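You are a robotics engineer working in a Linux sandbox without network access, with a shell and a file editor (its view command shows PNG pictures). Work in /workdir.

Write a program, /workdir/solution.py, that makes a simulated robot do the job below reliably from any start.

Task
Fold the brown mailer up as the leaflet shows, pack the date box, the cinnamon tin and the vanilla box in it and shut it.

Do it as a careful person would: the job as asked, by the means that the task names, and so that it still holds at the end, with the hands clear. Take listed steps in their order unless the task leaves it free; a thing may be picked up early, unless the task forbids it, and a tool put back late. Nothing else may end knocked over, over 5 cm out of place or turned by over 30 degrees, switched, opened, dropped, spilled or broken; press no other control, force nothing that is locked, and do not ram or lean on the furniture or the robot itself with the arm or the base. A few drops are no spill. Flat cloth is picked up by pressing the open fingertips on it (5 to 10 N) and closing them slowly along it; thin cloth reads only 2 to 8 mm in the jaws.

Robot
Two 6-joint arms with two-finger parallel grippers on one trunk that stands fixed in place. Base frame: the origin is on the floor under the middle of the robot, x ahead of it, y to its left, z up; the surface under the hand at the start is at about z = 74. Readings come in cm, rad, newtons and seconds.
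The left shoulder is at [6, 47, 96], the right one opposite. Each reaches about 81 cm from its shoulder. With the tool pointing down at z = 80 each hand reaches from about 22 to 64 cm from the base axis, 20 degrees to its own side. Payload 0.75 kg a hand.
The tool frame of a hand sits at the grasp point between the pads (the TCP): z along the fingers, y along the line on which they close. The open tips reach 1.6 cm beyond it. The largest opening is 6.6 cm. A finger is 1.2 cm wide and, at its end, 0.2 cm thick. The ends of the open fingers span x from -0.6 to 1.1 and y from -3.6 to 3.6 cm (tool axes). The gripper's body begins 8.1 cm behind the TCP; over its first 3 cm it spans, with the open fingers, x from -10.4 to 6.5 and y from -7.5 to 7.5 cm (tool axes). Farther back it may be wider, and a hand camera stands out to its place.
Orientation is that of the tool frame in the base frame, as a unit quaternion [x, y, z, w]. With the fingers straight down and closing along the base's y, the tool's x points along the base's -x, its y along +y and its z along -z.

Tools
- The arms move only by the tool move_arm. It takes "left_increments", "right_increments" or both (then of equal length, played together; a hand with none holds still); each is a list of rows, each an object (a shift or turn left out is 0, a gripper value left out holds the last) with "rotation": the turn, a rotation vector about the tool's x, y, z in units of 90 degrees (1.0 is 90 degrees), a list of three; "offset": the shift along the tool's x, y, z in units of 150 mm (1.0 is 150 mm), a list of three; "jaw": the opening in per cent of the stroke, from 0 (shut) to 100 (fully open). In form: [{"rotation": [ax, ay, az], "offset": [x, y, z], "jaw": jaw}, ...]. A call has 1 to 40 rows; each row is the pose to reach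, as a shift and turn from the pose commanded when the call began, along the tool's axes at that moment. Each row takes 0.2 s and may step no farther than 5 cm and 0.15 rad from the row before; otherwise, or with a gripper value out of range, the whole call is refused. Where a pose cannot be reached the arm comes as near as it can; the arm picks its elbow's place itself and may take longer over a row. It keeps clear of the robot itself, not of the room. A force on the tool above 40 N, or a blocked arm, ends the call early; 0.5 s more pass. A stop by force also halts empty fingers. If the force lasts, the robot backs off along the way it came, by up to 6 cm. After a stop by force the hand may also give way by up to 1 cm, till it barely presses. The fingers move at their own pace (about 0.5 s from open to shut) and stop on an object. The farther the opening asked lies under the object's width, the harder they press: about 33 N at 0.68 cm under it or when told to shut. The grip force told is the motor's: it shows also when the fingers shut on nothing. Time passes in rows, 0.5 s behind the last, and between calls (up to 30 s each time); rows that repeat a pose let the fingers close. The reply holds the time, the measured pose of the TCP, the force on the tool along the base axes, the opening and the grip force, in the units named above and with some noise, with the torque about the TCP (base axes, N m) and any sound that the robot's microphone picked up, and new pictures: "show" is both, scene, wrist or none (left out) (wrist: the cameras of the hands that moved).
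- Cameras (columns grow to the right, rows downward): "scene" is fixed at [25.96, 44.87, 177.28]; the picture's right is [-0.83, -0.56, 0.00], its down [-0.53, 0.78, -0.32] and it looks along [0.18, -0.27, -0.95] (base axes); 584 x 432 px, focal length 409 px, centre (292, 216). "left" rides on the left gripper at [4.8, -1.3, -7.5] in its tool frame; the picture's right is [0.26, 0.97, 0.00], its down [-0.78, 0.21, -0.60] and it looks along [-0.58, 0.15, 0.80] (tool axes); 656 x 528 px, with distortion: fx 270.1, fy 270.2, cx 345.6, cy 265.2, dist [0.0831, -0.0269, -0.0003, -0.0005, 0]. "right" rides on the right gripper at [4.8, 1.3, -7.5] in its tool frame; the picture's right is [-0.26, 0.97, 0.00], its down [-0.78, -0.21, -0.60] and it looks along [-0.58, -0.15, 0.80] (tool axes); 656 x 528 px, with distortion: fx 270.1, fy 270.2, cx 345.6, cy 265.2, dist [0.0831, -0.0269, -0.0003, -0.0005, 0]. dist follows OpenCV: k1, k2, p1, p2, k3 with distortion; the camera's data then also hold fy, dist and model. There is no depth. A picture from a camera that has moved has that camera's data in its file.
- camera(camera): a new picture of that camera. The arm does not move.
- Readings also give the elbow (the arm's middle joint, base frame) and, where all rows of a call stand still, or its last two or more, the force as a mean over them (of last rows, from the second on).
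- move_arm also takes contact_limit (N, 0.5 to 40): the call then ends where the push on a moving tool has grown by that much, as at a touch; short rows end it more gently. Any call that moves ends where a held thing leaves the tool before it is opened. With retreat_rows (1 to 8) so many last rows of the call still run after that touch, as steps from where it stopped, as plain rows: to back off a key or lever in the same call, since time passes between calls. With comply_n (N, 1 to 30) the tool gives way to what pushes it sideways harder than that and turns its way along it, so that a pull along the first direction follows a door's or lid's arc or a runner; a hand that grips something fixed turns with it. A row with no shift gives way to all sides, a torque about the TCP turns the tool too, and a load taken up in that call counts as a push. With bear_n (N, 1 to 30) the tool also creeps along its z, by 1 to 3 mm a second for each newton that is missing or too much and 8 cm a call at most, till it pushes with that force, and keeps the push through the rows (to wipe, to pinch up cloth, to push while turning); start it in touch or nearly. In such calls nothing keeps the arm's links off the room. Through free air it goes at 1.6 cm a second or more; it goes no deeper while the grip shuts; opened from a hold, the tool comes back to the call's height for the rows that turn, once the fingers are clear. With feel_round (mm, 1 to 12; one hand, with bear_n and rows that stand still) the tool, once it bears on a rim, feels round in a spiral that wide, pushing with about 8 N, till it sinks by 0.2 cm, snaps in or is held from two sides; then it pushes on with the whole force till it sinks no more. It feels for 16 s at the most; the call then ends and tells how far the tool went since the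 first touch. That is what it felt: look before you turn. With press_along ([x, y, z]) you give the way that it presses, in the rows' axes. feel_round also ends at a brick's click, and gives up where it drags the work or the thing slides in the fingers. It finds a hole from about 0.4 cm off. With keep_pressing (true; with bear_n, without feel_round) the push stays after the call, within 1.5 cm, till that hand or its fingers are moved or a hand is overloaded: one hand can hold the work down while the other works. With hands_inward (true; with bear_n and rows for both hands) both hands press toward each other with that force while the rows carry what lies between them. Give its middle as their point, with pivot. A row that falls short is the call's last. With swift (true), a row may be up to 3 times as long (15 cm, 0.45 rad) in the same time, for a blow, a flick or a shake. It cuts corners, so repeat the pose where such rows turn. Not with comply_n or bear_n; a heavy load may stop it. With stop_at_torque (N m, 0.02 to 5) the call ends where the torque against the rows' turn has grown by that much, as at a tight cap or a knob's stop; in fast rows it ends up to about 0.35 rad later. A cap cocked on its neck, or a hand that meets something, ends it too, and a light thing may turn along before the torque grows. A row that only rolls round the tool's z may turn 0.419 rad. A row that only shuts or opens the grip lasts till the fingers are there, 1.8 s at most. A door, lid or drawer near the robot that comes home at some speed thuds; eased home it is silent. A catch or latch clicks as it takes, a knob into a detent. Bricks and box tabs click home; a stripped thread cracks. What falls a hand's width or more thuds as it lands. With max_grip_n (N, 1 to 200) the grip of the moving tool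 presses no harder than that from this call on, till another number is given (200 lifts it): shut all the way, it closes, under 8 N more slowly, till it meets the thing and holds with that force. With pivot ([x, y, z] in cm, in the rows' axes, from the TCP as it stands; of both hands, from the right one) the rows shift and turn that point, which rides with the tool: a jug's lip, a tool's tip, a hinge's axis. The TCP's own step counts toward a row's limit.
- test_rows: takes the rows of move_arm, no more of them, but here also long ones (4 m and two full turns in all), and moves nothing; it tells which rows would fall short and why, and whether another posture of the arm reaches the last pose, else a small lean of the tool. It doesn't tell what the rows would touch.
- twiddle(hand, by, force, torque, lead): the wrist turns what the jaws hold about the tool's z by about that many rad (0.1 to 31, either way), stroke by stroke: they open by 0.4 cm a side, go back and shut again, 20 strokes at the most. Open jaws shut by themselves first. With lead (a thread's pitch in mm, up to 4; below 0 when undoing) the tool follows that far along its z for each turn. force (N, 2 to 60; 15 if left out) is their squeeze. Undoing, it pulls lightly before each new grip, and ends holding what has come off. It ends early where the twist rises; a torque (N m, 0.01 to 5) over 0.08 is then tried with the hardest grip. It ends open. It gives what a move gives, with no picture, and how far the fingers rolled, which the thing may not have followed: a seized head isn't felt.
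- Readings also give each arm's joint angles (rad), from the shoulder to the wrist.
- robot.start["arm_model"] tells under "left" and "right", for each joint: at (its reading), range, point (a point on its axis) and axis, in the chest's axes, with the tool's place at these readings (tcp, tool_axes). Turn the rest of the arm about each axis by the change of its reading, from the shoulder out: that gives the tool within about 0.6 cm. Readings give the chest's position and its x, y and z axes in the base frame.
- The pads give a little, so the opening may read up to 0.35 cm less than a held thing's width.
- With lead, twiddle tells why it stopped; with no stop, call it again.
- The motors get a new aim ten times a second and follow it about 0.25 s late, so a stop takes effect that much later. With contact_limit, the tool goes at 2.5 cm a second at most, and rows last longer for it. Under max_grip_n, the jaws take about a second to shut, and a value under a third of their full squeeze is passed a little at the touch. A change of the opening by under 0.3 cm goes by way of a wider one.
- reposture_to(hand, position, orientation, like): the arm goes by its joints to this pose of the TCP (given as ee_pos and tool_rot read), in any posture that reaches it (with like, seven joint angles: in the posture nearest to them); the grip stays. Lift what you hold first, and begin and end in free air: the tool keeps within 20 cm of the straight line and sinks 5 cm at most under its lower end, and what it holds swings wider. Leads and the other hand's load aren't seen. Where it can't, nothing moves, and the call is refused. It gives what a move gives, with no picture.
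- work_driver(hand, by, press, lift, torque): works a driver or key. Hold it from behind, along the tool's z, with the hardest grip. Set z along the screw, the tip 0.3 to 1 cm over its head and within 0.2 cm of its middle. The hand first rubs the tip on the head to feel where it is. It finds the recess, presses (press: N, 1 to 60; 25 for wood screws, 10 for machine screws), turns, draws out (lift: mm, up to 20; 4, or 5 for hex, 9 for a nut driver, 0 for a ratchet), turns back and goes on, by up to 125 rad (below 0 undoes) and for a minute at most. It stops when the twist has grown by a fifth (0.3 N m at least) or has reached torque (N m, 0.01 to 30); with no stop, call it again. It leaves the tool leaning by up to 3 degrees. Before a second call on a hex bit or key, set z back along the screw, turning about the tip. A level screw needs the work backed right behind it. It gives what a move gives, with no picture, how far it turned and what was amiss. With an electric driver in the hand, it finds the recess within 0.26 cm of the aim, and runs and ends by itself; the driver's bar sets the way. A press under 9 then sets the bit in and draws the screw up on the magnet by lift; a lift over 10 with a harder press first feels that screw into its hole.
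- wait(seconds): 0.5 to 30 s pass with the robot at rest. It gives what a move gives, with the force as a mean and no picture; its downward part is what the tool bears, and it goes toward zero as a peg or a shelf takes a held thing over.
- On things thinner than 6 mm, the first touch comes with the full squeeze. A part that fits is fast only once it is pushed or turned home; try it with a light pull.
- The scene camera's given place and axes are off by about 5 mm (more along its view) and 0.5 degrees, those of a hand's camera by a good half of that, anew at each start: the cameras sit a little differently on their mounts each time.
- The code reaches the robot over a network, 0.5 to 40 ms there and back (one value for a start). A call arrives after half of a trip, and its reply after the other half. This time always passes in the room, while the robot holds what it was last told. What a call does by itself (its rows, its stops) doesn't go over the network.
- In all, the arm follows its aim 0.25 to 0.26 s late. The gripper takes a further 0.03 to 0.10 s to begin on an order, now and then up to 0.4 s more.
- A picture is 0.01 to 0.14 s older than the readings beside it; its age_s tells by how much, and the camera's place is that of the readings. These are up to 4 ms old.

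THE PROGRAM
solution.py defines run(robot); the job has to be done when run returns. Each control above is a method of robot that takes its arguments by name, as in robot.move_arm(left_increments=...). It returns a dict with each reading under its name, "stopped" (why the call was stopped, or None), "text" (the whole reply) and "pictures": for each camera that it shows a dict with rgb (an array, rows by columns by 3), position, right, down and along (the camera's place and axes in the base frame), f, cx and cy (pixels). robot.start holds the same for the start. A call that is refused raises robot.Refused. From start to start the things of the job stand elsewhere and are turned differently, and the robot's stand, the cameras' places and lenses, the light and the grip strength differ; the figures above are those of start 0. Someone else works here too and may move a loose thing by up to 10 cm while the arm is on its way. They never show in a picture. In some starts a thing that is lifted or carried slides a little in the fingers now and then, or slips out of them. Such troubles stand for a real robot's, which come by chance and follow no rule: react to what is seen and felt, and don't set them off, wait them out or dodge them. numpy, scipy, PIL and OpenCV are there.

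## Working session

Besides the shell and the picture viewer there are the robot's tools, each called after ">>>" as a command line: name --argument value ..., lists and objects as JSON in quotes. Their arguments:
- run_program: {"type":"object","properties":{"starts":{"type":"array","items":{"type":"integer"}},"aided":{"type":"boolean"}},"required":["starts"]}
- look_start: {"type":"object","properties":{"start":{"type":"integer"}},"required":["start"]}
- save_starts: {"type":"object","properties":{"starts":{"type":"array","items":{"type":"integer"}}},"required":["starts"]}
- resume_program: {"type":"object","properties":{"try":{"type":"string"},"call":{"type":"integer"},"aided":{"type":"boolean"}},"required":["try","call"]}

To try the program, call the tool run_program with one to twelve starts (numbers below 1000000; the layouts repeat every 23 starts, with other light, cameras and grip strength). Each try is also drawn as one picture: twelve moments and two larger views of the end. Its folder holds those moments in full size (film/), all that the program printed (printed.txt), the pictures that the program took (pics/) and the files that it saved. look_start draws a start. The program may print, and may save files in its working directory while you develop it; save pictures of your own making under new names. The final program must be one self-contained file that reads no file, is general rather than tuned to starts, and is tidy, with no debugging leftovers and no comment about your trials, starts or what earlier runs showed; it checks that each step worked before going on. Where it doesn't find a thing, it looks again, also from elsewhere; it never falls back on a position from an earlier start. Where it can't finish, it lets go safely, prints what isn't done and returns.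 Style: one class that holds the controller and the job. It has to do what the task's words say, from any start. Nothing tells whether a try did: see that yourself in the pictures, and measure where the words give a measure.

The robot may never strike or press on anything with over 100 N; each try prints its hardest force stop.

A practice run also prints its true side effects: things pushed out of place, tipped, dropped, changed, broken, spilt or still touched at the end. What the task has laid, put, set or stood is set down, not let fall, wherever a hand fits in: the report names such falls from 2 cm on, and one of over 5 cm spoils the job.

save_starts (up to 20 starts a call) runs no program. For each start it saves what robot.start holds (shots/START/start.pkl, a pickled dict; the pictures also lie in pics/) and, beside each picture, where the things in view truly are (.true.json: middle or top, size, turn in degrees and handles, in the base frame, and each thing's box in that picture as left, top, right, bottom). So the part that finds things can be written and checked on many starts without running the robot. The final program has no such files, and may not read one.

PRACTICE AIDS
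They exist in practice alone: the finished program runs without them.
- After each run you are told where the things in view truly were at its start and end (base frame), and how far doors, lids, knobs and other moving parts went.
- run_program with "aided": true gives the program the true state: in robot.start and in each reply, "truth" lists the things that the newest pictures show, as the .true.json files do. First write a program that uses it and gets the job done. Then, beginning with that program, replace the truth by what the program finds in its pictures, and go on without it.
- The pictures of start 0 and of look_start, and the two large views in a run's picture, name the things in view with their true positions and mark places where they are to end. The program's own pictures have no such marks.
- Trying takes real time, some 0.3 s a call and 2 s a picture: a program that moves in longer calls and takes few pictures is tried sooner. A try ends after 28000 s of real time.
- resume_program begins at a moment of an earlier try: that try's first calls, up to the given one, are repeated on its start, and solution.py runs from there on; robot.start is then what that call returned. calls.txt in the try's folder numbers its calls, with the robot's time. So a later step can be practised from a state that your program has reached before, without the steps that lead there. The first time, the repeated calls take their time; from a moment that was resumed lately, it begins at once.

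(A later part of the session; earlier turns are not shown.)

```bash
cd /workdir; cat src/p7_job.py
```

```text
    # --------------------------------------------------------------------------- taking hold, letting go

    def begin(self, hand, plans, margin=0.8, things=None, within=1.1):
        """Goes to the start of the first plan that the arm can follow, and returns its further steps."""
        for plan in self.vetted(hand, plans, things, margin):
            self.move(hand, jaw=plan["steps"][0][1])
            self.travel(hand, plan["chain"][0])
            self.confirm(within)
            return plan["steps"][1:]
        raise RuntimeError(f"the {hand} hand cannot get to its work")

    def confirm(self, within=1.1):
        """Makes sure that a mailer which no hand holds still stands where it was seen."""
        if not self.held:
            seen = self.fit_mailer(self.look("scene"))["box"]
            require(apart(seen, self.box) < within + self.slack / 2, "the mailer has been moved")

    def grip(self, hand, name):
        """Checks that a panel is between the shut fingers."""
        self.held[hand] = name
        require(self.reply[f"{hand}_width"] > 0.08, f"the {name} is not in the {hand} hand")

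    def pinch(self, hand, name, plans, margin=0.8, things=None):
        """Pinches a panel by the first plan that the arm can follow, and returns the plan's further steps."""
        steps = self.begin(hand, plans, margin, things)
        self.follow(hand, steps[:2], step=1.5)
        self.follow(hand, steps[2:3], hold=4)
        self.grip(hand, name)
        return steps[3:]

    def regrip(self, hand):
        """Takes a pinch that has slid down its wall under the push back up to its place, and pushes again."""
        push, meant = self.push[hand], self.aimed(hand)
        self.note(hand, "holding")
        if np.linalg.norm(self.astray(hand)) > 1.8:
            self.give_way(hand)
            self.move(hand, jaw=2.5, hold=1)
            self.move(hand, shift(0.5 * UP) @ meant, meant, step=0.8, hold=1)
            self.move(hand, jaw=0, hold=4)
            self.grip(hand, self.held[hand])
            self.move(hand, push=push, step=0.5, hold=1)
            self.note(hand, "regripped")

    def withdraw(self, hand):
        """Draws the fingers straight back, or up where the arm cannot go so far."""
        for back, rise in ((7, 0), (6, 2), (5, 0), (4, 4), (2, 6), (0, 6)):
            goal = shift(rise * UP) @ self.aimed(hand) @ shift((0, 0, -back))
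            if self.leeway(self.track(hand, self.aim[hand], [goal], 1.5)[1:]) > -0.03:
                self.move(hand, goal, step=1.5)
                return

    def let_go(self, hand, opening=4):
        """Opens a pinch, draws the fingers off and takes the hand aside."""
        self.move(hand)
        self.move(hand, jaw=opening, hold=1)
        self.held.pop(hand, None)
        self.withdraw(hand)
        self.park(hand)

    def sites(self, station, folds, usable):
        """Places at a station or beside it where the mailer has room and is usable, the nearest first. Those where
        it may also slip a little come before the others."""
        def fits(spot, room):
            with self.imagining(dict(folds, box=on_table(*spot[:2], np.radians(spot[2])))):
                return self.card_gap({}) > room and usable()

        for (room, slips), aside in itertools.product(((2.0, SLIPS), (1.3, SLIPS[:1])), ASIDE):
            x, y, heading = spot = np.add(station, aside)
            if all(fits(spot + slip, room) for slip in slips):
                yield on_table(x, y, np.radians(heading))

    def routes(self, station, folds={}, usable=lambda: True):
        """Clear ways for the mailer to slide to a station while creases go to these angles."""
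        start, least = footing(self.box), min(self.card_gap({}) - 0.2, 1.0)
        for site in itertools.islice(self.sites(station, folds, usable), 12):
            way = footing(site) - start
            way[2] = (way[2] + np.pi) % (2 * np.pi) - np.pi
            for spin, bow in itertools.product((way[2], way[2] - np.sign(way[2]) * 2 * np.pi), BOWS):
                count = int(max(np.linalg.norm(way[:2]) / 3, abs(spin) / 0.15, 7 * bool(folds))) + 1
                states = []
                for part in np.arange(1, count + 1) / count:
                    spot = start + part * np.r_[way[:2], spin] + abs(np.sin(np.pi * part)) ** 0.6 * np.r_[bow, 0]
                    angles = {name: (1 - part) * self.folds[name] + part * angle for name, angle in folds.items()}
                    states.append(dict(angles, box=on_table(*spot)))
                if abs(spin) < 4 and all(self.card_gap(state) > least for state in states):
                    yield states

    def carry(self, hand, station, **terms):
        """Slides the mailer to a station by the panel that a hand holds."""
        name = self.held[hand]
        plans = ({"steps": self.holding_steps(hand, name, states), "from": self.aim[hand], "avoid": [],
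                  "touch": [name, "floor", "lid", "flap"]} for states in self.routes(station, **terms))
        plan = next(self.vetted(hand, plans, margin=0.3), None)
        require(plan, "the mailer has no clear way")
        self.follow(hand, plan["steps"], step=1.5, hold=1)
        self.grip(hand, name)
        self.stands[station] = self.box

    def stands_at(self, station, within=2.0):
        """Whether the mailer still stands where it was brought for a station."""
        return station in self.stands and apart(self.box, self.stands[station]) < within

    def fetch(self, station, plan_work):
        """Drags the mailer toward a station until there is a plan for some work on it, and returns that plan."""
        for _ in range(4):
            work = plan_work()
            if work:
                return work
            routes = itertools.islice(self.routes(station, usable=plan_work), 3)
            plan = next(self.vetted("left", (plan for states in routes for plan in self.drag_plans(states))), None)
            require(plan, "the mailer cannot be dragged")
            self.touch_down("left", plan, 10)
            self.follow("left", pushing(plan["steps"][3:], self.push["left"]), step=0.8, hold=2)
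            self.lift_off("left")
            self.park("left")
            self.observe()
        raise RuntimeError("the mailer is out of reach")

    def hold_front(self, hand):
        """Pinches the front wall and holds it upright, with the mailer pressed on the table."""
        along, headings = ((-4, 0), (60, 50, 70)) if hand == "right" else ((0, 3), (90, 110, 70))
        if hand not in self.held:
            self.pinch(hand, "front", self.pinch_plans("front", [(u, -11) for u in along], headings))
        self.follow(hand, self.holding_steps(hand, "front", [{"front": 90.5, "push": -13 * UP}]), step=0.5, hold=1)
        self.regrip(hand)
        self.observe()

    def hold_wall(self):
        """Has the left hand take the finished left wall. If it cannot, the right hand first turns the mailer."""
        def reachable():
            return self.feasible("left", self.wall_plans("left"), 0)

        if not reachable():
            self.hold_front("right")
            self.carry("right", FIRST_SIDE, usable=reachable)
            self.hold_front("right")
        self.pinch("left", "left outer", self.wall_plans("left"), -0.5)

    def bring_to(self, station, within=2.0):
        """Has the left hand take a mailer with a finished side to a station, unless it stands there."""
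        if not self.stands_at(station, within):
            if "right" in self.locked:
                self.hold_front("left")
            else:
                self.hold_wall()
            if "right" in self.held:
                self.let_go("right")
            self.carry("left", station)
            self.let_go("left")
            self.observe(*itertools.filterfalse(self.fixed, ("front", "back", "right front ear", "right back ear")))

    # ------------------------------------------------------------------------- the back and front walls

    def creasing_states(self):
        """The states through which the back wall is raised and creased, if the mailer has a clear way."""
        with self.imagining({EAR: 45}):
            route = next(self.routes(CREASING, {"back": 90, EAR: 0}), None)
        return route and route + [dict(route[-1], **self.creased(angle)) for angle in (120, 150, CREASE)]

    def plan_lifting(self):
        """Plans for holding the blank down and for ploughing its ear up, if all that follows is within reach."""
        states = self.creasing_states()
        scooping = states and self.scoop_plan(states)
        return scooping and (self.plan_ear(scooping) if self.lies_flat("back") else (None, None))

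    def scoop_ear(self):
        """Gets the left back ear off the table and between the left fingers."""
        holding, plough = self.fetch(LIFTING if self.lies_flat("back") else ROCKING, self.plan_lifting)
        if holding:
            self.touch_down("right", holding, 26)
            self.held["right"] = "floor"
            self.observe()
            for _ in range(3):
                if self.folds[EAR] < RAISED_EAR:
                    self.folds[EAR] = max(self.folds[EAR], self.plough("left", plough, 18))
                    self.note("left", "ploughed %.0f" % self.folds[EAR])
            self.observe()
        steps = self.begin("left", self.ear_plans(self.creasing_states() or ()), 0.5, self.clutter)
        self.follow("left", steps[:1], step=1.5)
        self.follow("left", steps[1:4], step=0.8)
        self.follow("left", steps[4:], step=0.7, hold=2)
        if holding:
            self.lift_off("right")
            del self.held["right"]
            self.park("right")
        if self.reply["left_width"] < 0.08:
            self.folds[EAR] = 0
        self.grip("left", EAR)

    def ear_pinch(self, spot, headings):
        """A plan for pinching the left ear of a back wall that stands."""
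        return self.feasible("left", self.pinch_plans(EAR, [spot], headings, rolls=[-90]), 0.3)

    def crease_back(self):
        """Folds the back wall nearly on to the floor, so that it springs back to upright."""
        if self.folds["back"] > LEANING:
            return
        if self.folds["back"] < 55:
            self.scoop_ear()
        else:
            self.pinch("left", EAR, [self.fetch(ROCKING, lambda: self.ear_pinch((-12.1, 11.1), (-33, -40)))], 0.3)
        self.carry("left", CREASING, folds={"back": 90, EAR: min(self.folds[EAR] + 12, 0)})
        self.observe("back", tilts=HANGING)
        flat = on_table(*footing(self.box))
        states = [dict(self.creased(angle), box=flat) for angle in (*range(90, 151, 10), 158, 164, 170, CREASE)]
        for state in states:
            force = np.interp(state["back"], (90, CREASE), (5, 15))
            state["push"] = force * (self.panel("back", state)[:3, 2] if state["back"] > 125 else -UP)
            state[EAR] = np.interp(state["back"], (100, 150), (self.folds[EAR], -55))
        steps = self.holding_steps("left", EAR, states)
        self.follow("left", steps[:1], step=0.8)
        ramp = self.begin("right", self.ramp_plans())
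        self.move("right", ramp[0][0], step=1.5, hold=1)
        self.follow("left", steps[1:8], step=0.8)
        for step in steps[8:]:
            if self.felt("left")[2] < 27:
                self.follow("left", [step], step=0.8, hold=1)
        self.bear("left", 33)
        self.note("left", "creased %.0f" % self.folds["back"])
        self.robot.wait(seconds=14)
        self.follow("left", pushing(steps[7::-1], -3 * UP), step=1, hold=1)
        self.withdraw("right")
        self.park("right")
        self.grip("left", EAR)
        self.folds["right back ear"] = -40
        self.observe("back", tilts=HANGING)
        self.carry("left", ROCKING, folds={EAR: -7}, usable=self.plan_rocking)
        self.let_go("left")
        self.folds[EAR] = -14
        self.observe("back", EAR, "right back ear", "left wing")
        require(self.folds["back"] > LEANING, "the back wall is not up")

    def plan_rocking(self):
        """A plan for pinching the ear clear of the wing, if the right hand could get at the front wall once the
        mailer is rocked back by it. The mailer swings round a little as it rises."""
        swung = self.box @ turn(UP, 7, (-12, 6.15, 0))
        with self.imagining({"box": rocked(swung, 44), "back": 74, "right back ear": -15}):
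            fit = self.card_gap({}) > 0 and self.feasible("right", self.front_plans(), 0.6)
        return fit and self.ear_pinch((-12.2, 10.3), (-25, -20, -30))

    def rock_back(self):
        """Takes the mailer by its ear, in a grip that keeps clear of the wing, and rocks it back so that its front
        rises. The ear is turned in first, or it would catch behind the side flap."""
        if self.folds["back"] < 60:
            self.crease_back()
        self.pinch("left", EAR, [self.fetch(ROCKING, self.plan_rocking)], 0.3)
        planned = self.box
        self.follow("left", self.holding_steps("left", EAR, [{EAR: 9}]), step=0.5, hold=1)
        self.observe(tilts=HANGING)
        flat = on_table(*footing(self.box))
        states = [{"box": rocked(flat, angle), EAR: np.interp(angle, (0, 55), (9, 33))}
                  for angle in np.linspace(0, self.folds["back"] - 26, 7)[1:]]
        self.follow("left", self.holding_steps("left", EAR, states), step=1.5, hold=1)
        self.assume({"box": rocked(flat, 49), "back": 75, "right back ear": -15})
        self.observe("back", tilts=ROCKED)
        require(self.box[2, 1] < -0.45, "the mailer's front does not rise")
        if not self.feasible("right", self.front_plans(), 0.4):
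            self.swing_back(planned)

    def swing_back(self, planned):
        """Slides a rocked mailer that has swung round toward its planned place, till the right hand can get at it."""
        goal = planned @ np.linalg.inv(self.settled()) @ self.box
        states = [{"box": box} for box in between(self.box, goal, 0.8, 0.05)]
        for count, state in enumerate(states, 1):
            with self.imagining(state):
                if self.feasible("right", self.front_plans(), 0.8):
                    break
        plan = {"steps": self.holding_steps("left", EAR, states[:count + 1]), "from": self.aim["left"], "avoid": [],
                "touch": [EAR]}
        require(self.feasible("left", [plan], 0), "the mailer has swung out of reach")
        self.follow("left", plan["steps"], step=1, hold=1)
        self.observe("back", tilts=ROCKED)

    def settled(self):
        """Where a mailer that is rocked back would come to lie."""
        return on_table(*place(self.box, (0, 6.15, 0))[:2], footing(self.box)[2]) @ shift((0, -6.15, 0))

    def settling(self, front):
        """The states through which a mailer that is rocked back comes to lie flat, with its front wall at an angle."""
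        flat = self.settled()
        boxes = between(self.box, flat, 99, max(np.arccos(min(self.box[2, 2], 1)), 0.01) / 5.99) + [flat] * 5
        angles = np.linspace(self.folds["front"], front, 7)[1:]
< truncated lines 284-403 >
...)

    def lock_side(self, side):
        """Makes a side wall, while the right hand holds the front wall upright."""
        if side == "right":
            self.bring_to(SECOND_SIDE)
        elif "right" not in self.held:
            self.raise_front()
        self.hold_front("right")
        station = FIRST_SIDE if side == "left" else SECOND_SIDE
        if not (self.stands_at(station) and self.can_lock(side)):
            self.carry("right", station, usable=lambda: self.can_lock(side))
            self.hold_front("right")
        for wall in ("back", "front"):
            if self.folds[f"{side} {wall} ear"] < 75:
                self.fold_ear(side, wall)
        if self.folds[f"{side} outer"] < 25:
            self.raise_flap(side)
        if side == "left" and self.folds["back"] < UPRIGHT - 2:
            self.right_back()
        self.roll_side(side)

    # -------------------------------------------------------------------------------------- the wings

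    def fold_wing(self, side):
        """Creases a wing so far that it springs back to a right angle, while the other hand holds the mailer."""
        hand, wing, inward, toward = OTHER[side], f"{side} wing", 90 + 90 * SIDE[side], -SIDE[side]
        self.bring_to(SECOND_SIDE)
        self.hold_front(side)
        self.observe(wing)
        states = [{wing: angle, "lid": lid} for angle, lid in zip(np.linspace(self.folds[wing], 148, 9),
                                                                 (0, 10, 14, 14, 14, 12, 8, 4, 0))]
        facings = [((inward - 10 * toward, 65, roll), (inward + 30 * toward, 65, roll)) for roll in (0, 180, 90, -90)]
        steps = self.begin(hand, self.push_plans(wing, (14.3 * SIDE[side], 20.7), states, facings, 3.0), 0.5)
        self.follow(hand, steps, step=1.2, hold=1)
        self.robot.wait(seconds=12)
        self.follow(hand, pushing(steps[-2:3:-1], np.zeros(3)), step=1.5)
        self.withdraw(hand)
        self.park(hand)
        self.assume({wing: 90, "lid": 0})
        self.observe(wing)
        require(self.folds[wing] > 78, f"the {wing} is not folded in")
        if side == "right":
            self.let_go(side)
            self.observe()

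    # ------------------------------------------------------------------------------------------ packing

    def overlook(self, spot, rolls):
        """Takes the right hand to where its camera looks down on a spot (x, y) of the table."""
        spot = np.array([*spot, TABLE])
        self.move("right", jaw=STROKE)
        self.approach("right", (self.stay_at(tool(spot, self.bearing("right", spot), tilt, roll) @ shift((0, 0, -24)))
                                for tilt, roll in itertools.product((10, 25, 40), rolls)))

    def seek(self, name):
        """Whether a good lies outside the mailer. If the scene camera does not show it, the right hand looks too."""
        self.find_goods()
        for roll in (0, 90, -90):
            if name not in self.goods:
                with contextlib.suppress(RuntimeError):
                    self.overlook(self.board.mean(0), [roll])
                    self.spot_goods(self.look("right"))
        return name in self.goods

    def take(self, name):
        """Takes a good from where it lies, and lifts it."""
        spot, others = self.goods[name], self.arm_points("left", self.aim["left"], STROKE)
        plan = next(self.vetted("right", self.taking_plans(name), np.vstack(others), 0.1), None)
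        require(plan, f"the {name} is out of reach")
        self.move("right", jaw=plan["steps"][0][1])
        self.travel("right", plan["chain"][0])
        seen = self.fit_good(name, spot, (0.6, 0.6, 0, 0, 0, 0.08))
        still = seen is not None and np.abs(place(seen - spot, good_points(name))).max() < 1.5 + self.slack
        require(still, f"the {name} has been moved")
        self.note("right", f"take {name} seen {(np.linalg.inv(spot) @ seen)[:2, 3]}")
        high, low, taking = (seen @ np.linalg.inv(spot) @ frame for frame in plan["path"])
        self.move("right", low)
        self.move("right", taking, step=0.8, hold=1)
        self.move("right", jaw=0, hold=4)
        self.load = {"name": name, "in hand": plan["in hand"], "from": plan["chain"][0], "back": taking}
        self.note("right", "gripped")
        require(abs(self.reply["right_width"] - GOODS[name][1] + 0.1) < 0.4, f"the {name} is not in the hand")
        self.move("right", low, high, step=1.8, hold=1)

    def put_back(self):
        """Sets the good that the right hand holds down where it was taken."""
        if self.reply["right_width"] > 1:
            position = self.here("right")[:3, 3]
            way = position - self.load["back"][:3, 3]
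            if way[2] > 1 or np.linalg.norm(way[:2]) > 2:
                self.move("right", shift(max(TABLE + 13 - position[2], 0) * UP) @ self.aimed("right"), step=1.5)
                self.travel("right", self.load["from"])
            self.move("right", shift(0.2 * UP) @ self.load["back"], step=1.2, hold=1)
            self.move("right", jaw=STROKE, hold=2)
        self.load = None

    def set_down(self, name):
        """Sets the good that the right hand holds down in the mailer, and looks whether it lies there."""
        plan = next(self.vetted("right", self.setting_plans(name, self.load["in hand"]), margin=0.1), None)
        require(plan, f"the {name} cannot be set down")
        self.travel("right", plan["chain"][0])
        self.move("right", plan["path"][1], step=1.8, hold=1)
        seen = self.fit_good(name, self.here("right") @ self.load["in hand"], (0.6, 0.1, 0.2, 0, 0.08, 0.02))
        require(seen is not None and self.reply["right_width"] > 1, f"the {name} has left the hand")
        slid = (np.linalg.inv(self.here("right") @ self.load["in hand"]) @ seen)[0, 3]
        self.note("right", f"slid {slid:.2f}")
        if abs(slid) > (0.3 if lies_across(name) else 2.0):
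            self.load["in hand"] = self.load["in hand"] @ shift((slid, 0, 0))
            plans = ({**other, "from": plan["chain"][0]} for other in self.setting_plans(name, self.load["in hand"]))
            plan = next(self.vetted("right", plans, margin=-0.2), None)
            require(plan, f"the {name} has slid too far")
        _, over, low, setting = plan["path"]
        self.move("right", over, low, step=1.2, hold=1)
        self.move("right", setting, step=0.4, hold=1)
        self.note("right", "down")
        spot = self.here("right") @ self.load["in hand"]
        require(spot[2, 3] < (setting @ self.load["in hand"])[2, 3] + 1.2, f"the {name} does not go in")
        self.move("right", jaw=plan["steps"][-1][1], hold=2)
        self.load = None
        self.move("right", low, over, step=1.5, hold=1)
        self.check_packed(name, spot)
        self.move("right", plan["path"][0])

    def pack(self, name):
        """Packs a good. One that is found nowhere else may have got into the mailer on an earlier attempt."""
        self.bring_to(PACKING)
        if name not in self.packed:
            if self.seek(name):
                self.take(name)
                self.set_down(name)
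            else:
                self.overlook(place(self.box, (0, -3, 0))[:2], (180, 0, 90, -90))
                self.check_packed(name, self.berths(name)[0])
        self.park("right")
        self.observe()

    def check_packed(self, name, spot):
        """Looks from above whether a good lies in the mailer, about at this spot."""
        level = shift((CARD + sum(GOODS[other][2] for other in self.packed)) * UP) @ on_table(*footing(spot))
        seen = self.fit_good(name, level, (1, 1, 0, 0, 0, 0.15))
        inside = seen is not None and over_panel("floor", (np.linalg.inv(self.box) @ seen)[:2, 3], -2)
        require(inside, f"the {name} is not to be seen in the mailer")
        self.note("right", f"packed at {footing(np.linalg.inv(self.box) @ seen)}")
        self.packed.append(name)

    # ------------------------------------------------------------------------------------------ the lid

    def crease_flap(self):
        """Bends the tuck flap over, so far that it springs back half of the way and stays springy."""
        states = [{"flap": angle, "lid": 0.1 * angle} for angle in np.linspace(self.folds["flap"], 86, 11)[1:]]
        steps = self.pinch("left", "flap", self.pinch_plans("flap", [(-6.4, 29.8)], (-35, -25, -15), states, 4.0), 0.2)
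        self.follow("left", steps, step=1.2, hold=1)
        self.robot.wait(seconds=10)
        self.follow("left", steps[-2:4:-1], step=1.5)
        self.let_go("left", 3)
        self.assume({"flap": 48, "lid": 0})
        self.observe_lid()
        require(self.folds["flap"] > 30, "the tuck flap is not creased")

    def tuck_flap(self):
        """The right hand guides the flap in behind the front wall while the left one pushes the lid down.
        Returns the left hand's further steps."""
        if self.folds["flap"] < 35 and self.folds["lid"] < 20:
            self.crease_flap()
        states = self.closing_states()
        lid = self.begin("left", self.lid_plans(states[4:]), 0.3)
        self.follow("left", [lid[0], (*lid[1][:2], states[0])], step=0.8)
        flap = self.begin("right", self.tuck_plans(states[:14]), 0.1, within=2.0)
        self.follow("right", flap[:2], step=1.0, hold=1)
        self.follow("right", flap[2:6], step=0.8, hold=1)
        self.follow_all({"left": lid[2:11], "right": flap[6:]}, step=0.6, hold=1)
        self.note("left", "tucked")
        require(np.linalg.norm(self.felt("left")) < 16, "the tuck flap has met the front wall")
        self.withdraw("right")
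        require(not self.flap_sticks_out(), "the tuck flap has sprung out before the front wall")
        return lid[11:]

    def square_front(self):
        """Pushes the front wall, which the flap has pressed outward, upright again while the lid is held down."""
        with self.imagining({}), contextlib.suppress(RuntimeError):
            self.follow("right", self.begin("right", self.squaring_plans(), 0.3), step=0.8, hold=1)
        self.robot.wait(seconds=6)
        self.withdraw("right")

    def shut_lid(self):
        """Tucks the flap in, unless it is in, and presses the lid home."""
        if self.folds["lid"] < 12:
            self.bring_to(PACKING, 4)
        if self.folds["lid"] > 68 and self.folds["flap"] > 85:
            steps = self.begin("left", self.lid_plans([{"lid": angle} for angle in (self.folds["lid"], 90)]), 0.3)
        else:
            steps = self.tuck_flap()
        self.follow("left", steps, step=0.6, hold=1)
        self.move("left", push=-10 * UP, hold=2)
        self.held["left"] = "lid"
        self.square_front()
        del self.held["left"]
        self.move("left")
        self.withdraw("left")
        for hand in HANDS:
            self.park(hand)
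        self.observe_lid()
        require(self.folds["lid"] > 85, "the lid is not shut")

    # ------------------------------------------------------------------------------------------ the job

    def stages(self):
        """The parts of the job in their order, each with what it is to bring about."""
        return [("the blank found", self.calibrate), ("the back wall up", self.crease_back),
                *((f"the {side} wall locked", functools.partial(self.lock_side, side)) for side in HANDS),
                *((f"the {side} wing folded", functools.partial(self.fold_wing, side)) for side in HANDS[::-1]),
                *((f"the {name} packed", functools.partial(self.pack, name)) for name in GOODS),
                ("the lid shut", self.shut_lid)]

    def release(self, keep_front=False):
        """Sets down what is carried and takes the hands aside; the right one may keep its hold on the front wall."""
        self.held = {hand: name for hand, name in self.held.items() if 0.08 < self.reply[f"{hand}_width"] < 1.5}
        if self.load:
            self.put_back()
        for hand in HANDS if "right" in self.held else HANDS[::-1]:
            if list(self.held) == [hand] and self.box[2, 2] < 0.995:
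                states = self.settling(91 if self.held[hand] == "front" else self.folds["front"])
                with contextlib.suppress(RuntimeError):
                    self.follow(hand, self.holding_steps(hand, self.held[hand], states), step=1.5, hold=1)
            if not (keep_front and hand == "right" and self.held.get(hand) == "front"):
                self.held.pop(hand, None)
                width = self.reply[f"{hand}_width"]
                with contextlib.suppress(RuntimeError):
                    self.move(hand, jaw=np.clip(width + 1.5, 3, STROKE) if width > 0.08 else 0, hold=1)
                    self.withdraw(hand)
                self.park(hand)

    def recover(self):
        """Gets ready for another attempt, and looks how things stand. Flat creases are hard to measure, so they count
        as unchanged unless they have clearly moved."""
        self.release(keep_front=True)
        if len(self.clutter):
            flat = {name: angle for name, angle in self.folds.items() if abs(angle) < 12}
            rolled = [side for side in HANDS if f"{side} top" in self.worked and side not in self.locked]
            for side in rolled:
                self.observe_side(side)
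            known = [f"{side} {name}" for side in rolled for name in SIDE_PANELS if name != "wing"]
            unknown = [name for name in PANELS if name in self.worked and name not in known and not self.fixed(name)]
            self.observe(*unknown)
            self.assume({name: angle for name, angle in flat.items() if abs(self.folds[name]) < 20})
            if "flap" in self.worked:
                self.observe_lid()
            if not self.held:
                self.find_goods()

    @staticmethod
    def report(goal, trouble):
        print(f"Trouble in getting {goal}: {trouble}")

    def achieve(self, goal, stage):
        """Works at a stage until it has come off, and tells whether it has. Whenever the same trouble comes back,
        clearances and checks of position are given a little more slack."""
        troubles = []
        while len(troubles) < ATTEMPTS:
            self.slack = min(0.5 * (len(troubles) - len(set(troubles))), 2.0)
            try:
                if troubles:
                    self.recover()
                stage()
                return True
            except (RuntimeError, self.robot.Refused) as trouble:
                self.report(goal, trouble)
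                troubles.append(str(trouble))
        return False

    def job(self):
        """Goes through the stages, and tells how far it has got."""
        stages = self.stages()
        while stages and self.achieve(*stages[0]):
            del stages[0]
        if stages:
            with contextlib.suppress(RuntimeError, self.robot.Refused):
                self.release()
            print("Not done:", ", ".join(goal for goal, _ in stages))
        else:
            print("The mailer is folded, packed and shut.")
```

```bash
cd /workdir; sed -n 283,404p src/p7_job.py
```

```text
        angles = np.linspace(self.folds["front"], front, 7)[1:]
        return [{"front": angle, "box": box} for angle, box in zip(angles, boxes)]

    def front_plans(self):
        """Ways to pinch the front wall by its right end, and to stand it up on a mailer that lies flat."""
        return self.pinch_plans("front", [(8.2, -10.9)], (135, 125, 145), self.settling(91), STROKE)

    def raise_front(self):
        """Has the right hand stand the front wall up and hold it."""
        def reachable():
            return self.feasible("right", self.front_plans(), 0.4)

        if self.folds["front"] < 30 or abs(self.folds[EAR]) < 30 and not reachable():
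            self.rock_back()
        else:
            self.fetch(ROCKING, reachable)
        steps = self.pinch("right", "front", self.front_plans(), 0.4, self.clutter)
        if "left" in self.held:
            self.let_go("left")
            self.folds[EAR] = 5
        self.follow("right", steps, step=1.5, hold=1)
        self.observe("back", EAR, "right back ear")

    # ------------------------------------------------------------------------------------ the side walls

    def fold_ear(self, side, wall):
        """Creases an ear so far that it springs back to a right angle."""
        ear = f"{side} {wall} ear"
        steps = self.begin("left", self.ear_push_plans(side, wall), -0.4)
        self.follow("left", steps, step=1.2, hold=1)
        self.robot.wait(seconds=12)
        self.follow("left", pushing(steps[-2:3:-1], np.zeros(3)), step=1.5)
        self.withdraw("left")
        self.park("left")
        self.folds[ear] = 90
        self.observe("back", ear, f"{side} wing")
        require(self.folds[ear] > 75, f"the {ear} is not in")

    def raise_flap(self, side):
        """Has the right hand lift the mailer, slips a left finger under a side's flap and creases it upward."""
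        outer, resting, holding = f"{side} outer", {"box": self.box, "front": self.folds["front"]}, self.aimed("right")
        self.move("right", shift(3.5 * UP) @ holding, step=1, hold=1)
        self.assume({"box": rocked(self.box, 11), "front": self.folds["front"] - 8})
        self.observe(tilts=ROCKED)
        steps = self.begin("left", self.flap_plans(side, resting), 0)
        self.follow("left", steps[:1], step=1.5)
        self.follow("left", steps[1:4], step=0.8, hold=1)
        self.move("right", holding, push=-15 * UP, step=1, hold=1)
        self.assume(resting)
        self.follow("left", steps[4:], step=1, hold=1)
        self.robot.wait(seconds=6)
        self.follow("left", steps[-2:4:-1], step=1.5)
        self.withdraw("left")
        self.park("left")
        self.regrip("right")
        self.folds[outer] = 42
        self.observe(outer, "back")
        require(self.folds[outer] > 25, f"the {side} flap is not raised")

    def heard(self, sound):
        """How often the microphone picked a sound up during the last move."""
        return sum(line.count(sound) for line in self.reply["text"].splitlines() if line.startswith("heard"))

    def roll_side(self, side):
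        """Rolls a side's inner wall over the ears and works its tabs into their slots."""
        creases = side_creases(side)
        if self.folds[creases[0]] < 80:
            steps = self.begin("left", self.roll_plans(side), -0.5)
            self.follow("left", steps[:6], step=1.2)
            self.follow("left", steps[6:13], step=0.8, hold=1)
        else:
            self.follow("left", self.begin("left", self.wall_plans(side), -0.5)[:1])
        straddling = functools.partial(self.straddling, side, self.aimed("left"))
        self.drive({"left": [(straddling(3.4, 3), np.zeros(3), 3), (straddling(3.5, 2), np.zeros(3), 2)]}, 0.45)
        clicks = self.heard("click")
        self.move("left", straddling(3.6, 1.5), jaw=0, step=0.4, hold=3)
        for lean, jaw in ((4, 0), (-6, 0), (-12, 0), (-17, 0), (-12, 2.2), (-2, 1.7), (-2, 0), (-14, 0)):
            clicks += self.heard("click")
            if clicks < 2:
                self.move("left", straddling(3.6, 0.9, lean), jaw=jaw, step=0.4, hold=2)
            else:
                break
        self.move("left", straddling(3.6, 0.8), jaw=0, step=0.4, hold=1)
        self.note("left", f"rolled: clicks {clicks}")
        self.assume(dict(zip(creases, (90, 80, 100))))
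        self.let_go("left")
        self.robot.wait(seconds=6)
        self.observe_side(side)
        require(self.folds[creases[1]] + self.folds[creases[2]] > 165, f"the {side} wall is not locked")
        self.assume({**dict(zip(creases, (90, 80, 100))), f"{side} front ear": 90, f"{side} back ear": 90})
        self.locked.append(side)
        self.assume({wall: 90 for wall in ("front", "back") if self.fixed(wall)})

    def right_back(self):
        """Pushes the back wall up till its ear lies low enough for the inner wall to come down over it. It is left
        a little short of upright, or the wing would be in the rising side's way."""
        for frame, *_ in self.begin("left", self.righting_plans(), -0.4):
            if self.folds["back"] < UPRIGHT - 0.7:
                self.move("left", frame, step=0.8, hold=1)
                self.observe("back")
        self.withdraw("left")
        self.park("left")
        self.observe("back")
        require(self.folds["back"] > UPRIGHT - 4, "the back wall is not upright")

    def can_lock(self, side):
        """Whether the left hand can get at all that is left to do on a side, where the mailer stands."""
        with self.imagining({}):
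            for wall in ("back", "front"):
                ear = f"{side} {wall} ear"
                if self.folds[ear] < 75 and not self.feasible("left", self.ear_push_plans(side, wall), 0):
                    return False
                self.assume({ear: 90})
            if self.folds[f"{side} outer"] < 25:
                plans = self.flap_plans(side, {"box": self.box, "front": 90})
                with self.imagining({"box": rocked(self.box, 11), "front": 82}):
                    if not self.feasible("left", plans, 0.3):
                        return False
                self.assume({f"{side} outer": 42})
            return (self.feasible("left", self.roll_plans(side), -0.5)
                    and (side == "right" or self.feasible("left", self.righting_plans(), 0)))
```

```bash
cd /workdir; cat src/p4_track.py
```

```text
    # ------------------------------------------------------------------------------ following the folding

    @staticmethod
    def colours(view):
        """Hue (higher for card than for wood), warmth and brightness of a picture."""
        red, green, blue = np.moveaxis(view["log"], -1, 0)
        return 0.7 * (green - blue) - (red - green), red - blue, green

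    def learn_tints(self, view):
        """Notes the colours of the flat blank and of the table around it."""
        points, normals = self.blank_edges()
        card, wood = (np.median([sample(image, project(view, place(self.box, points + out * normals)))
                                 for image in self.colours(view)], axis=1) for out in (-1.2, 1.5))
        self.tints = (*card, max(card[0] - wood[0], 0.04))

    def cues(self, view):
        """Two images of double size: how much each pixel is like card, and like an edge. Both are 0 on the arms."""
        (hue, warmth, light), (card_hue, card_warmth, card_light, contrast) = self.colours(view), self.tints
        grey = (warmth < card_warmth - 0.22) & (light < card_light) | (light < card_light - 1.5)
        free = 1 - cv2.dilate(grey.astype(np.float32), cv2.getStructuringElement(cv2.MORPH_ELLIPSE, (5, 5)))
        card = np.minimum.reduce([1.2 + 2 * (hue - card_hue) / contrast, 3 - np.abs(warmth - card_warmth - 0.1) / 0.12,
                                  3 - (hue - card_hue) / 0.05])
        shade = np.log(cv2.GaussianBlur(view["rgb"].astype(np.float32).mean(2), (0, 0), 0.5) + 4)
        steepness = np.log(np.hypot(*np.gradient(shade)) + 0.015)
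        edge = cv2.GaussianBlur(steepness, (0, 0), 0.8) - cv2.GaussianBlur(steepness, (0, 0), 3.0)
        return [cv2.resize(image * free, None, fx=2, fy=2) for image in (np.clip(card, -1, 1), edge)]

    @staticmethod
    def drawing(view, box, folds):
        """The mailer in a picture of double size, with 1 on its faces and 2 on its edges, and where that part lies."""
        frames = panel_frames(folds)
        shapes = [place(box @ frames[name], corners) for name, corners in PANEL_CORNERS.items()]
        shapes.sort(key=lambda shape: shape[:, 2].min() + shape[:, 2].max())
        pixels = 2 * project(view, np.vstack(shapes)) + 0.5
        size = 2 * np.array(view["rgb"].shape[1::-1])
        low, high = np.clip(pixels.min(0) - 3, 0, size - 1).astype(int), np.clip(pixels.max(0) + 4, 1, size).astype(int)
        canvas = np.zeros((high - low)[::-1], np.uint8)
        for outline in np.split(np.int32(16 * (pixels - low) + 0.5), np.cumsum([len(shape) for shape in shapes])[:-1]):
            cv2.fillConvexPoly(canvas, outline, 1, shift=4)
            cv2.polylines(canvas, [outline], True, 2, 2, shift=4)
        return canvas, np.s_[low[1]:high[1], low[0]:high[0]]

    def likeness(self, view, cues, box, folds):
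        """How well a state of the mailer explains a picture."""
        canvas, part = self.drawing(view, box, folds)
        return 0.25 * cues[0][part][canvas > 0].sum() + cues[1][part][canvas == 2].sum()

    def fit_mailer(self, view, creases=(), tilts=(0, 0)):
        """The mailer's state as a view has it. The named creases may stand at any angle, and a loose back wall may
        have given a little. A mailer that no hand holds may have been moved; one that is held may be tilted about
        u and v by some such degrees. A wide search can go astray, so a narrow one has to do no better."""
        cues = self.cues(view)
        start = last = self.box if tilts[0] else on_table(*footing(self.box))
        if not self.held:
            changes = itertools.product(range(-12, 13, 3), range(-12, 13, 3), np.radians(range(-24, 25, 12)))
            start = max((on_table(*footing(last) + change) for change in changes),
                        key=lambda box: self.likeness(view, (cues[0], cues[1] / 4), box, self.folds))
        fits = [self.refine_mailer(view, cues, box, creases, tilts, rounds)
                for box, rounds in ((start, ((5, 6), (3, 3))), (last, ((1.5, 1.5),)))]
        wide, narrow = (self.likeness(view, cues, fit["box"], fit) for fit in fits)
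        seen = fits[int(narrow > 1.05 * wide)]
        canvas, part = self.drawing(view, seen["box"], seen)
        shown = cues[0][part][canvas > 0]
        require((shown > 0).sum() > 0.7 * (shown < 0).sum(), "the mailer is not to be seen")
        return seen

    def refine_mailer(self, view, cues, start, creases, tilts, rounds):
        """The best state near a start. Each round has a blur and a step in pixels; fine rounds follow those given."""
        loose = [] if self.lies_flat("back") or self.fixed("back") else ["back"]
        names = [name for name in PANELS if name in creases or name in loose]
        usual = np.array([0, 0, 0, 0, 0] + [self.folds[name] for name in names])
        spread = np.array([1, 1, 4, *tilts] + [6 if name in creases else 2 for name in names])

        def state(values):
            tilt = nudge(np.r_[0, 0, 0, np.radians(values[3:5]), 0])
            box = shift((*values[:2], 0)) @ start @ turn(UP, values[2]) @ tilt
            box = shift((TABLE - place(box, PANEL_CORNERS["floor"] * (1, 1, 0))[:, 2].min()) * UP) @ box
            return box, {**self.folds, **dict(zip(names, values[5:]))}

        def corners(values):
            box, frames = state(values)[0], panel_frames(state(values)[1])
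            return project(view, np.vstack([place(box @ frames[name], PANEL_CORNERS[name]) for name in PANELS])).ravel()

        def best_of(trials, blur):
            blurred = cues[0], edges[blur]
            return max(trials, key=lambda trial: self.likeness(view, blurred, *state(trial))
                       - 12 * np.log1p(((trial - usual) / (spread + 1e-9)) ** 2).sum())

        rounds += ((1.5, 1.5), (0.7, 0.7), (0.1, 0.3))
        edges = {blur: cv2.GaussianBlur(cues[1], (0, 0), blur) * (1 + blur / 3) for blur, _ in rounds}
        values, units = usual, np.diag(spread)[spread > 0]
        for blur, step in rounds:
            for name in creases if 0.5 < blur < 5 else ():
                chosen = np.arange(len(usual)) == 5 + names.index(name)
                angles = np.arange(*crease_range(name), 3.0)
                values = best_of([values, *(np.where(chosen, angle, values) for angle in angles)], blur)
            effects = np.array([corners(values + 0.01 * way) - corners(values) for way in units]) / 0.01
            evened = np.linalg.inv(effects @ effects.T + 8 * np.eye(len(units)))
            for mix in np.vstack([np.eye(len(units)), evened / np.diag(evened)[:, None]]):
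                stride = min(step / np.abs(mix @ effects).max(), 1) * mix @ units
                values = best_of(values + np.outer((0, 1, -1, 2, -2), stride), blur)
        box, folds = state(values)
        return dict(folds, box=box)

    def fixed(self, name):
        """Whether locked walls hold a crease."""
        if name in ("floor", "front", "back"):
            return name == "floor" or len(self.locked) == 2
        return name.split()[0] in self.locked and not name.endswith("wing")

    def observe(self, *creases, tilts=(0, 0)):
        """Looks how the mailer stands. A pinched panel is mostly hidden, but it lies between the pads."""
        self.worked.update(creases)
        self.assume(self.fit_mailer(self.look("scene"), creases, tilts))
        for hand, name in self.held.items():
            if not self.fixed(name):
                *closing, normal = self.panel(name)[:3, :3].T @ self.here(hand)[:3, 1]
                self.folds[name] -= np.degrees(np.arctan(np.dot(closing, PANELS[name][2]) / normal))

    def observe_side(self, side):
        """Looks whether a side that has been rolled stands in the mailer, or how far it has sprung open. The shadow
        at a locked wall's foot looks much like the edge of a loose one, so the locked wall is given a lead."""
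        view = self.look("scene")
        cues, seen = self.cues(view), self.fit_mailer(view)

        def state(outer, curl):
            return {**seen, **dict(zip(side_creases(side), (outer, 0.45 * curl, 0.55 * curl)))}

        def score(angles):
            return self.likeness(view, cues, seen["box"], state(*angles)) + 40 * (angles[1] > 165)

        sprung = itertools.product(range(39, 64, 3), range(0, 121, 6))
        standing = itertools.product((87, 90, 93), range(132, 187, 6))
        self.assume(state(*max((*sprung, *standing), key=score)))

    def observe_lid(self):
        """Looks how the lid and its flap stand. From behind, a lower lid looks much like a mailer that stands
        farther off, so each distance is tried in turn. The lid's print looks like edges, so in doubt the fit that
        sets out from the expected angles wins."""
        view = self.look("scene")
        cues, seen = self.cues(view), self.fit_mailer(view, ("lid", "flap"))

        def score(state):
            return self.likeness(view, cues, state["box"], state)

        def best_at(state, offset):
            state = dict(state, box=state["box"] @ shift((0, offset, 0)))
            for lid, flap in ((3, -3), (0, 4), (1, -1), (0, 1)):
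                state = max((dict(state, lid=np.clip(state["lid"] + k * lid, -4, 92),
                                  flap=np.clip(state["flap"] + k * flap, 0, 115)) for k in range(-7, 8)), key=score)
            return state

        free, expected = (max((best_at(guess, offset) for offset in np.arange(-3, 3.1, 0.2)), key=score)
                          for guess in (seen, dict(seen, lid=self.folds["lid"], flap=self.folds["flap"])))
        self.assume(expected if score(expected) > 0.96 * score(free) else free)

    def flap_sticks_out(self):
        """Whether the flap of a lid that is more than half down shows beyond the front wall."""
        view = self.look("scene")
        cues, seen = self.cues(view), self.fit_mailer(view, ("lid", "flap"))

        def best(slopes):
            return max(self.likeness(view, cues, seen["box"] @ shift((0, v, 0)), dict(seen, lid=lid, flap=slope - lid))
                       for v, lid, slope in itertools.product(np.arange(-2, 2.1, 0.4), range(52, 73, 4), slopes))

        return best(range(95, 136, 10)) > best(range(145, 186, 10)) + 60

    # ---------------------------------------------------------------------------------------- the goods

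    @staticmethod
    def patches(view, image, height, low=(15, -58), high=(67, 45), cell=0.15):
        """The outlines (x, y) of the patches where an image is positive, laid on a plane at this height."""
        x, y = np.meshgrid(*(np.arange(a, b, cell) for a, b in zip(low, high)))
        mask = np.uint8(sample(image, project(view, np.stack([x, y, np.full_like(x, height)], -1))) > 0)
        mask = cv2.morphologyEx(mask, cv2.MORPH_CLOSE, np.ones((3, 3)))
        mask = cv2.morphologyEx(mask, cv2.MORPH_OPEN, np.ones((2, 2)))
        return [np.float32(outline[:, 0] * cell + low) for outline in outlines_of(mask)]

    def whiteness(self, view):
        """An image that is positive where a view is white."""
        _, warmth, light = self.colours(view)
        return np.minimum(self.tints[1] - 0.15 - warmth, light - self.tints[2] + 0.15)

    @staticmethod
    def good_colour(view, name):
        """An image that is positive where a view has a good's colour: orange, red or purple."""
        red, green, blue = np.moveaxis(view["log"], -1, 0)
        redness, yellowness, lit = red - green, green - blue, view["log"].max(2) - np.percentile(red, 95)
        return np.minimum.reduce({
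            "date box": [redness - 0.28 - np.maximum(np.abs(redness - yellowness) - 0.15, 0), lit + 0.9],
            "cinnamon tin": [redness - 0.1 - 1.5 * np.abs(yellowness - 0.03), lit + 1.6],
            "vanilla box": [redness + 0.15, -yellowness - 0.05, lit + 2.0]}[name])

    def find_good(self, view, name, foot):
        """The pose of a good that stands at this height and is wholly in view, or None."""
        colour, (length, width, height) = self.good_colour(view, name), GOODS[name]
        for least in (0, 0.05, 0.1, 0.16, -0.04):
            for outline in sorted(self.patches(view, colour - least, foot + height / 2), key=cv2.contourArea)[:-9:-1]:
                middle, sides, angle = cv2.minAreaRect(outline)
                if (-0.8 < max(sides) - length < 2 and -0.6 < min(sides) - width < 2
                        and cv2.contourArea(cv2.convexHull(outline)) > 0.85 * np.prod(sides)):
                    heading = np.radians(angle + 90 * (sides[1] > sides[0]))
                    return shift((foot - TABLE) * UP) @ on_table(*middle, heading)
        return None

    def fit_good(self, name, frame, spread):
        """Refines a good's pose, by about these shifts and turns, in a picture from the right hand.
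        Returns it, or None if the good isn't there."""
        view = self.look("right")
        mask = cv2.morphologyEx(np.uint8(self.good_colour(view, name) > 0.1), cv2.MORPH_CLOSE, np.ones((5, 5)))
        cue = np.where(view["rgb"].max(2) < 45, 0, -1).astype(np.float32)
        for outline in outlines_of(cv2.morphologyEx(mask, cv2.MORPH_OPEN, np.ones((3, 3)))):
            if cv2.contourArea(outline) > 150:
                cv2.fillConvexPoly(cue, cv2.convexHull(outline), 1)

        def covered(trial):
            outline = cv2.convexHull(np.int32(16 * project(view, place(trial, good_points(name)))))
            return cue[cv2.fillConvexPoly(np.zeros_like(mask), outline, 1, shift=4) > 0]

        ways = np.diag(spread)[np.array(spread) > 0]
        ways = [*ways, *(a + sign * b for a, b in itertools.combinations(ways, 2) for sign in (1, -1))]
        for step, way in itertools.product((1, 1, 0.5, 0.5, 0.25, 0.12), ways):
            frame = max((frame @ nudge(k * step * way) for k in (0, 1, -1)), key=lambda trial: covered(trial).sum())
        seen = covered(frame)
        return frame if (seen > 0).sum() > max(1.5 * (seen < 0).sum(), 800) else None

    def find_goods(self):
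        """Finds the white board and the goods that the scene camera shows."""
        view = self.look("scene")
        patches = self.patches(view, self.whiteness(view), TABLE + BOARD)
        require(patches, "the goods' board is not to be seen")
        self.board = cv2.boxPoints(cv2.minAreaRect(max(patches, key=cv2.contourArea)))
        self.goods = {}
        self.spot_goods(view)

    def spot_goods(self, view):
        """Notes the goods that a view shows on the board or beside it, and with that what the arms must keep off."""
        for name, foot in itertools.product(GOODS, (TABLE + BOARD, TABLE)):
            spot = None if name in self.packed or name in self.goods else self.find_good(view, name, foot)
            if spot is not None and not over_panel("floor", (np.linalg.inv(self.box) @ spot)[:2, 3]):
                if (cv2.pointPolygonTest(self.board, tuple(spot[:2, 3]), False) > 0) == (foot > TABLE):
                    self.goods[name] = spot
        rim = np.vstack([np.c_[self.board, np.zeros(4)], along_edges([*self.board, self.board[0]], 2)[0]])
        points = [np.linspace(rim, rim.mean(0), 6).reshape(-1, 3) + (TABLE + BOARD) * UP, rim + (TABLE + 0.15) * UP]
        points += [place(spot, good_points(name)) for name, spot in self.goods.items()]
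        self.clutter = np.vstack([balls(np.vstack(points)), self.fixtures])

    def find_fixtures(self, view):
        """Finds the white things that stand beyond the blank and to its left, such as a basket and the leaflet."""
        outlines = self.patches(view, self.whiteness(view), TABLE + BASKET, (44, 20), (76, 68), 0.3)
        rims = [outline[::7] for outline in outlines if cv2.arcLength(outline, True) > 25]
        self.fixtures = np.array([(*spot, TABLE + BASKET - depth, 2.0) for rim in rims for spot in rim
                                  for depth in (0, 3, 6)]).reshape(-1, 4)
```

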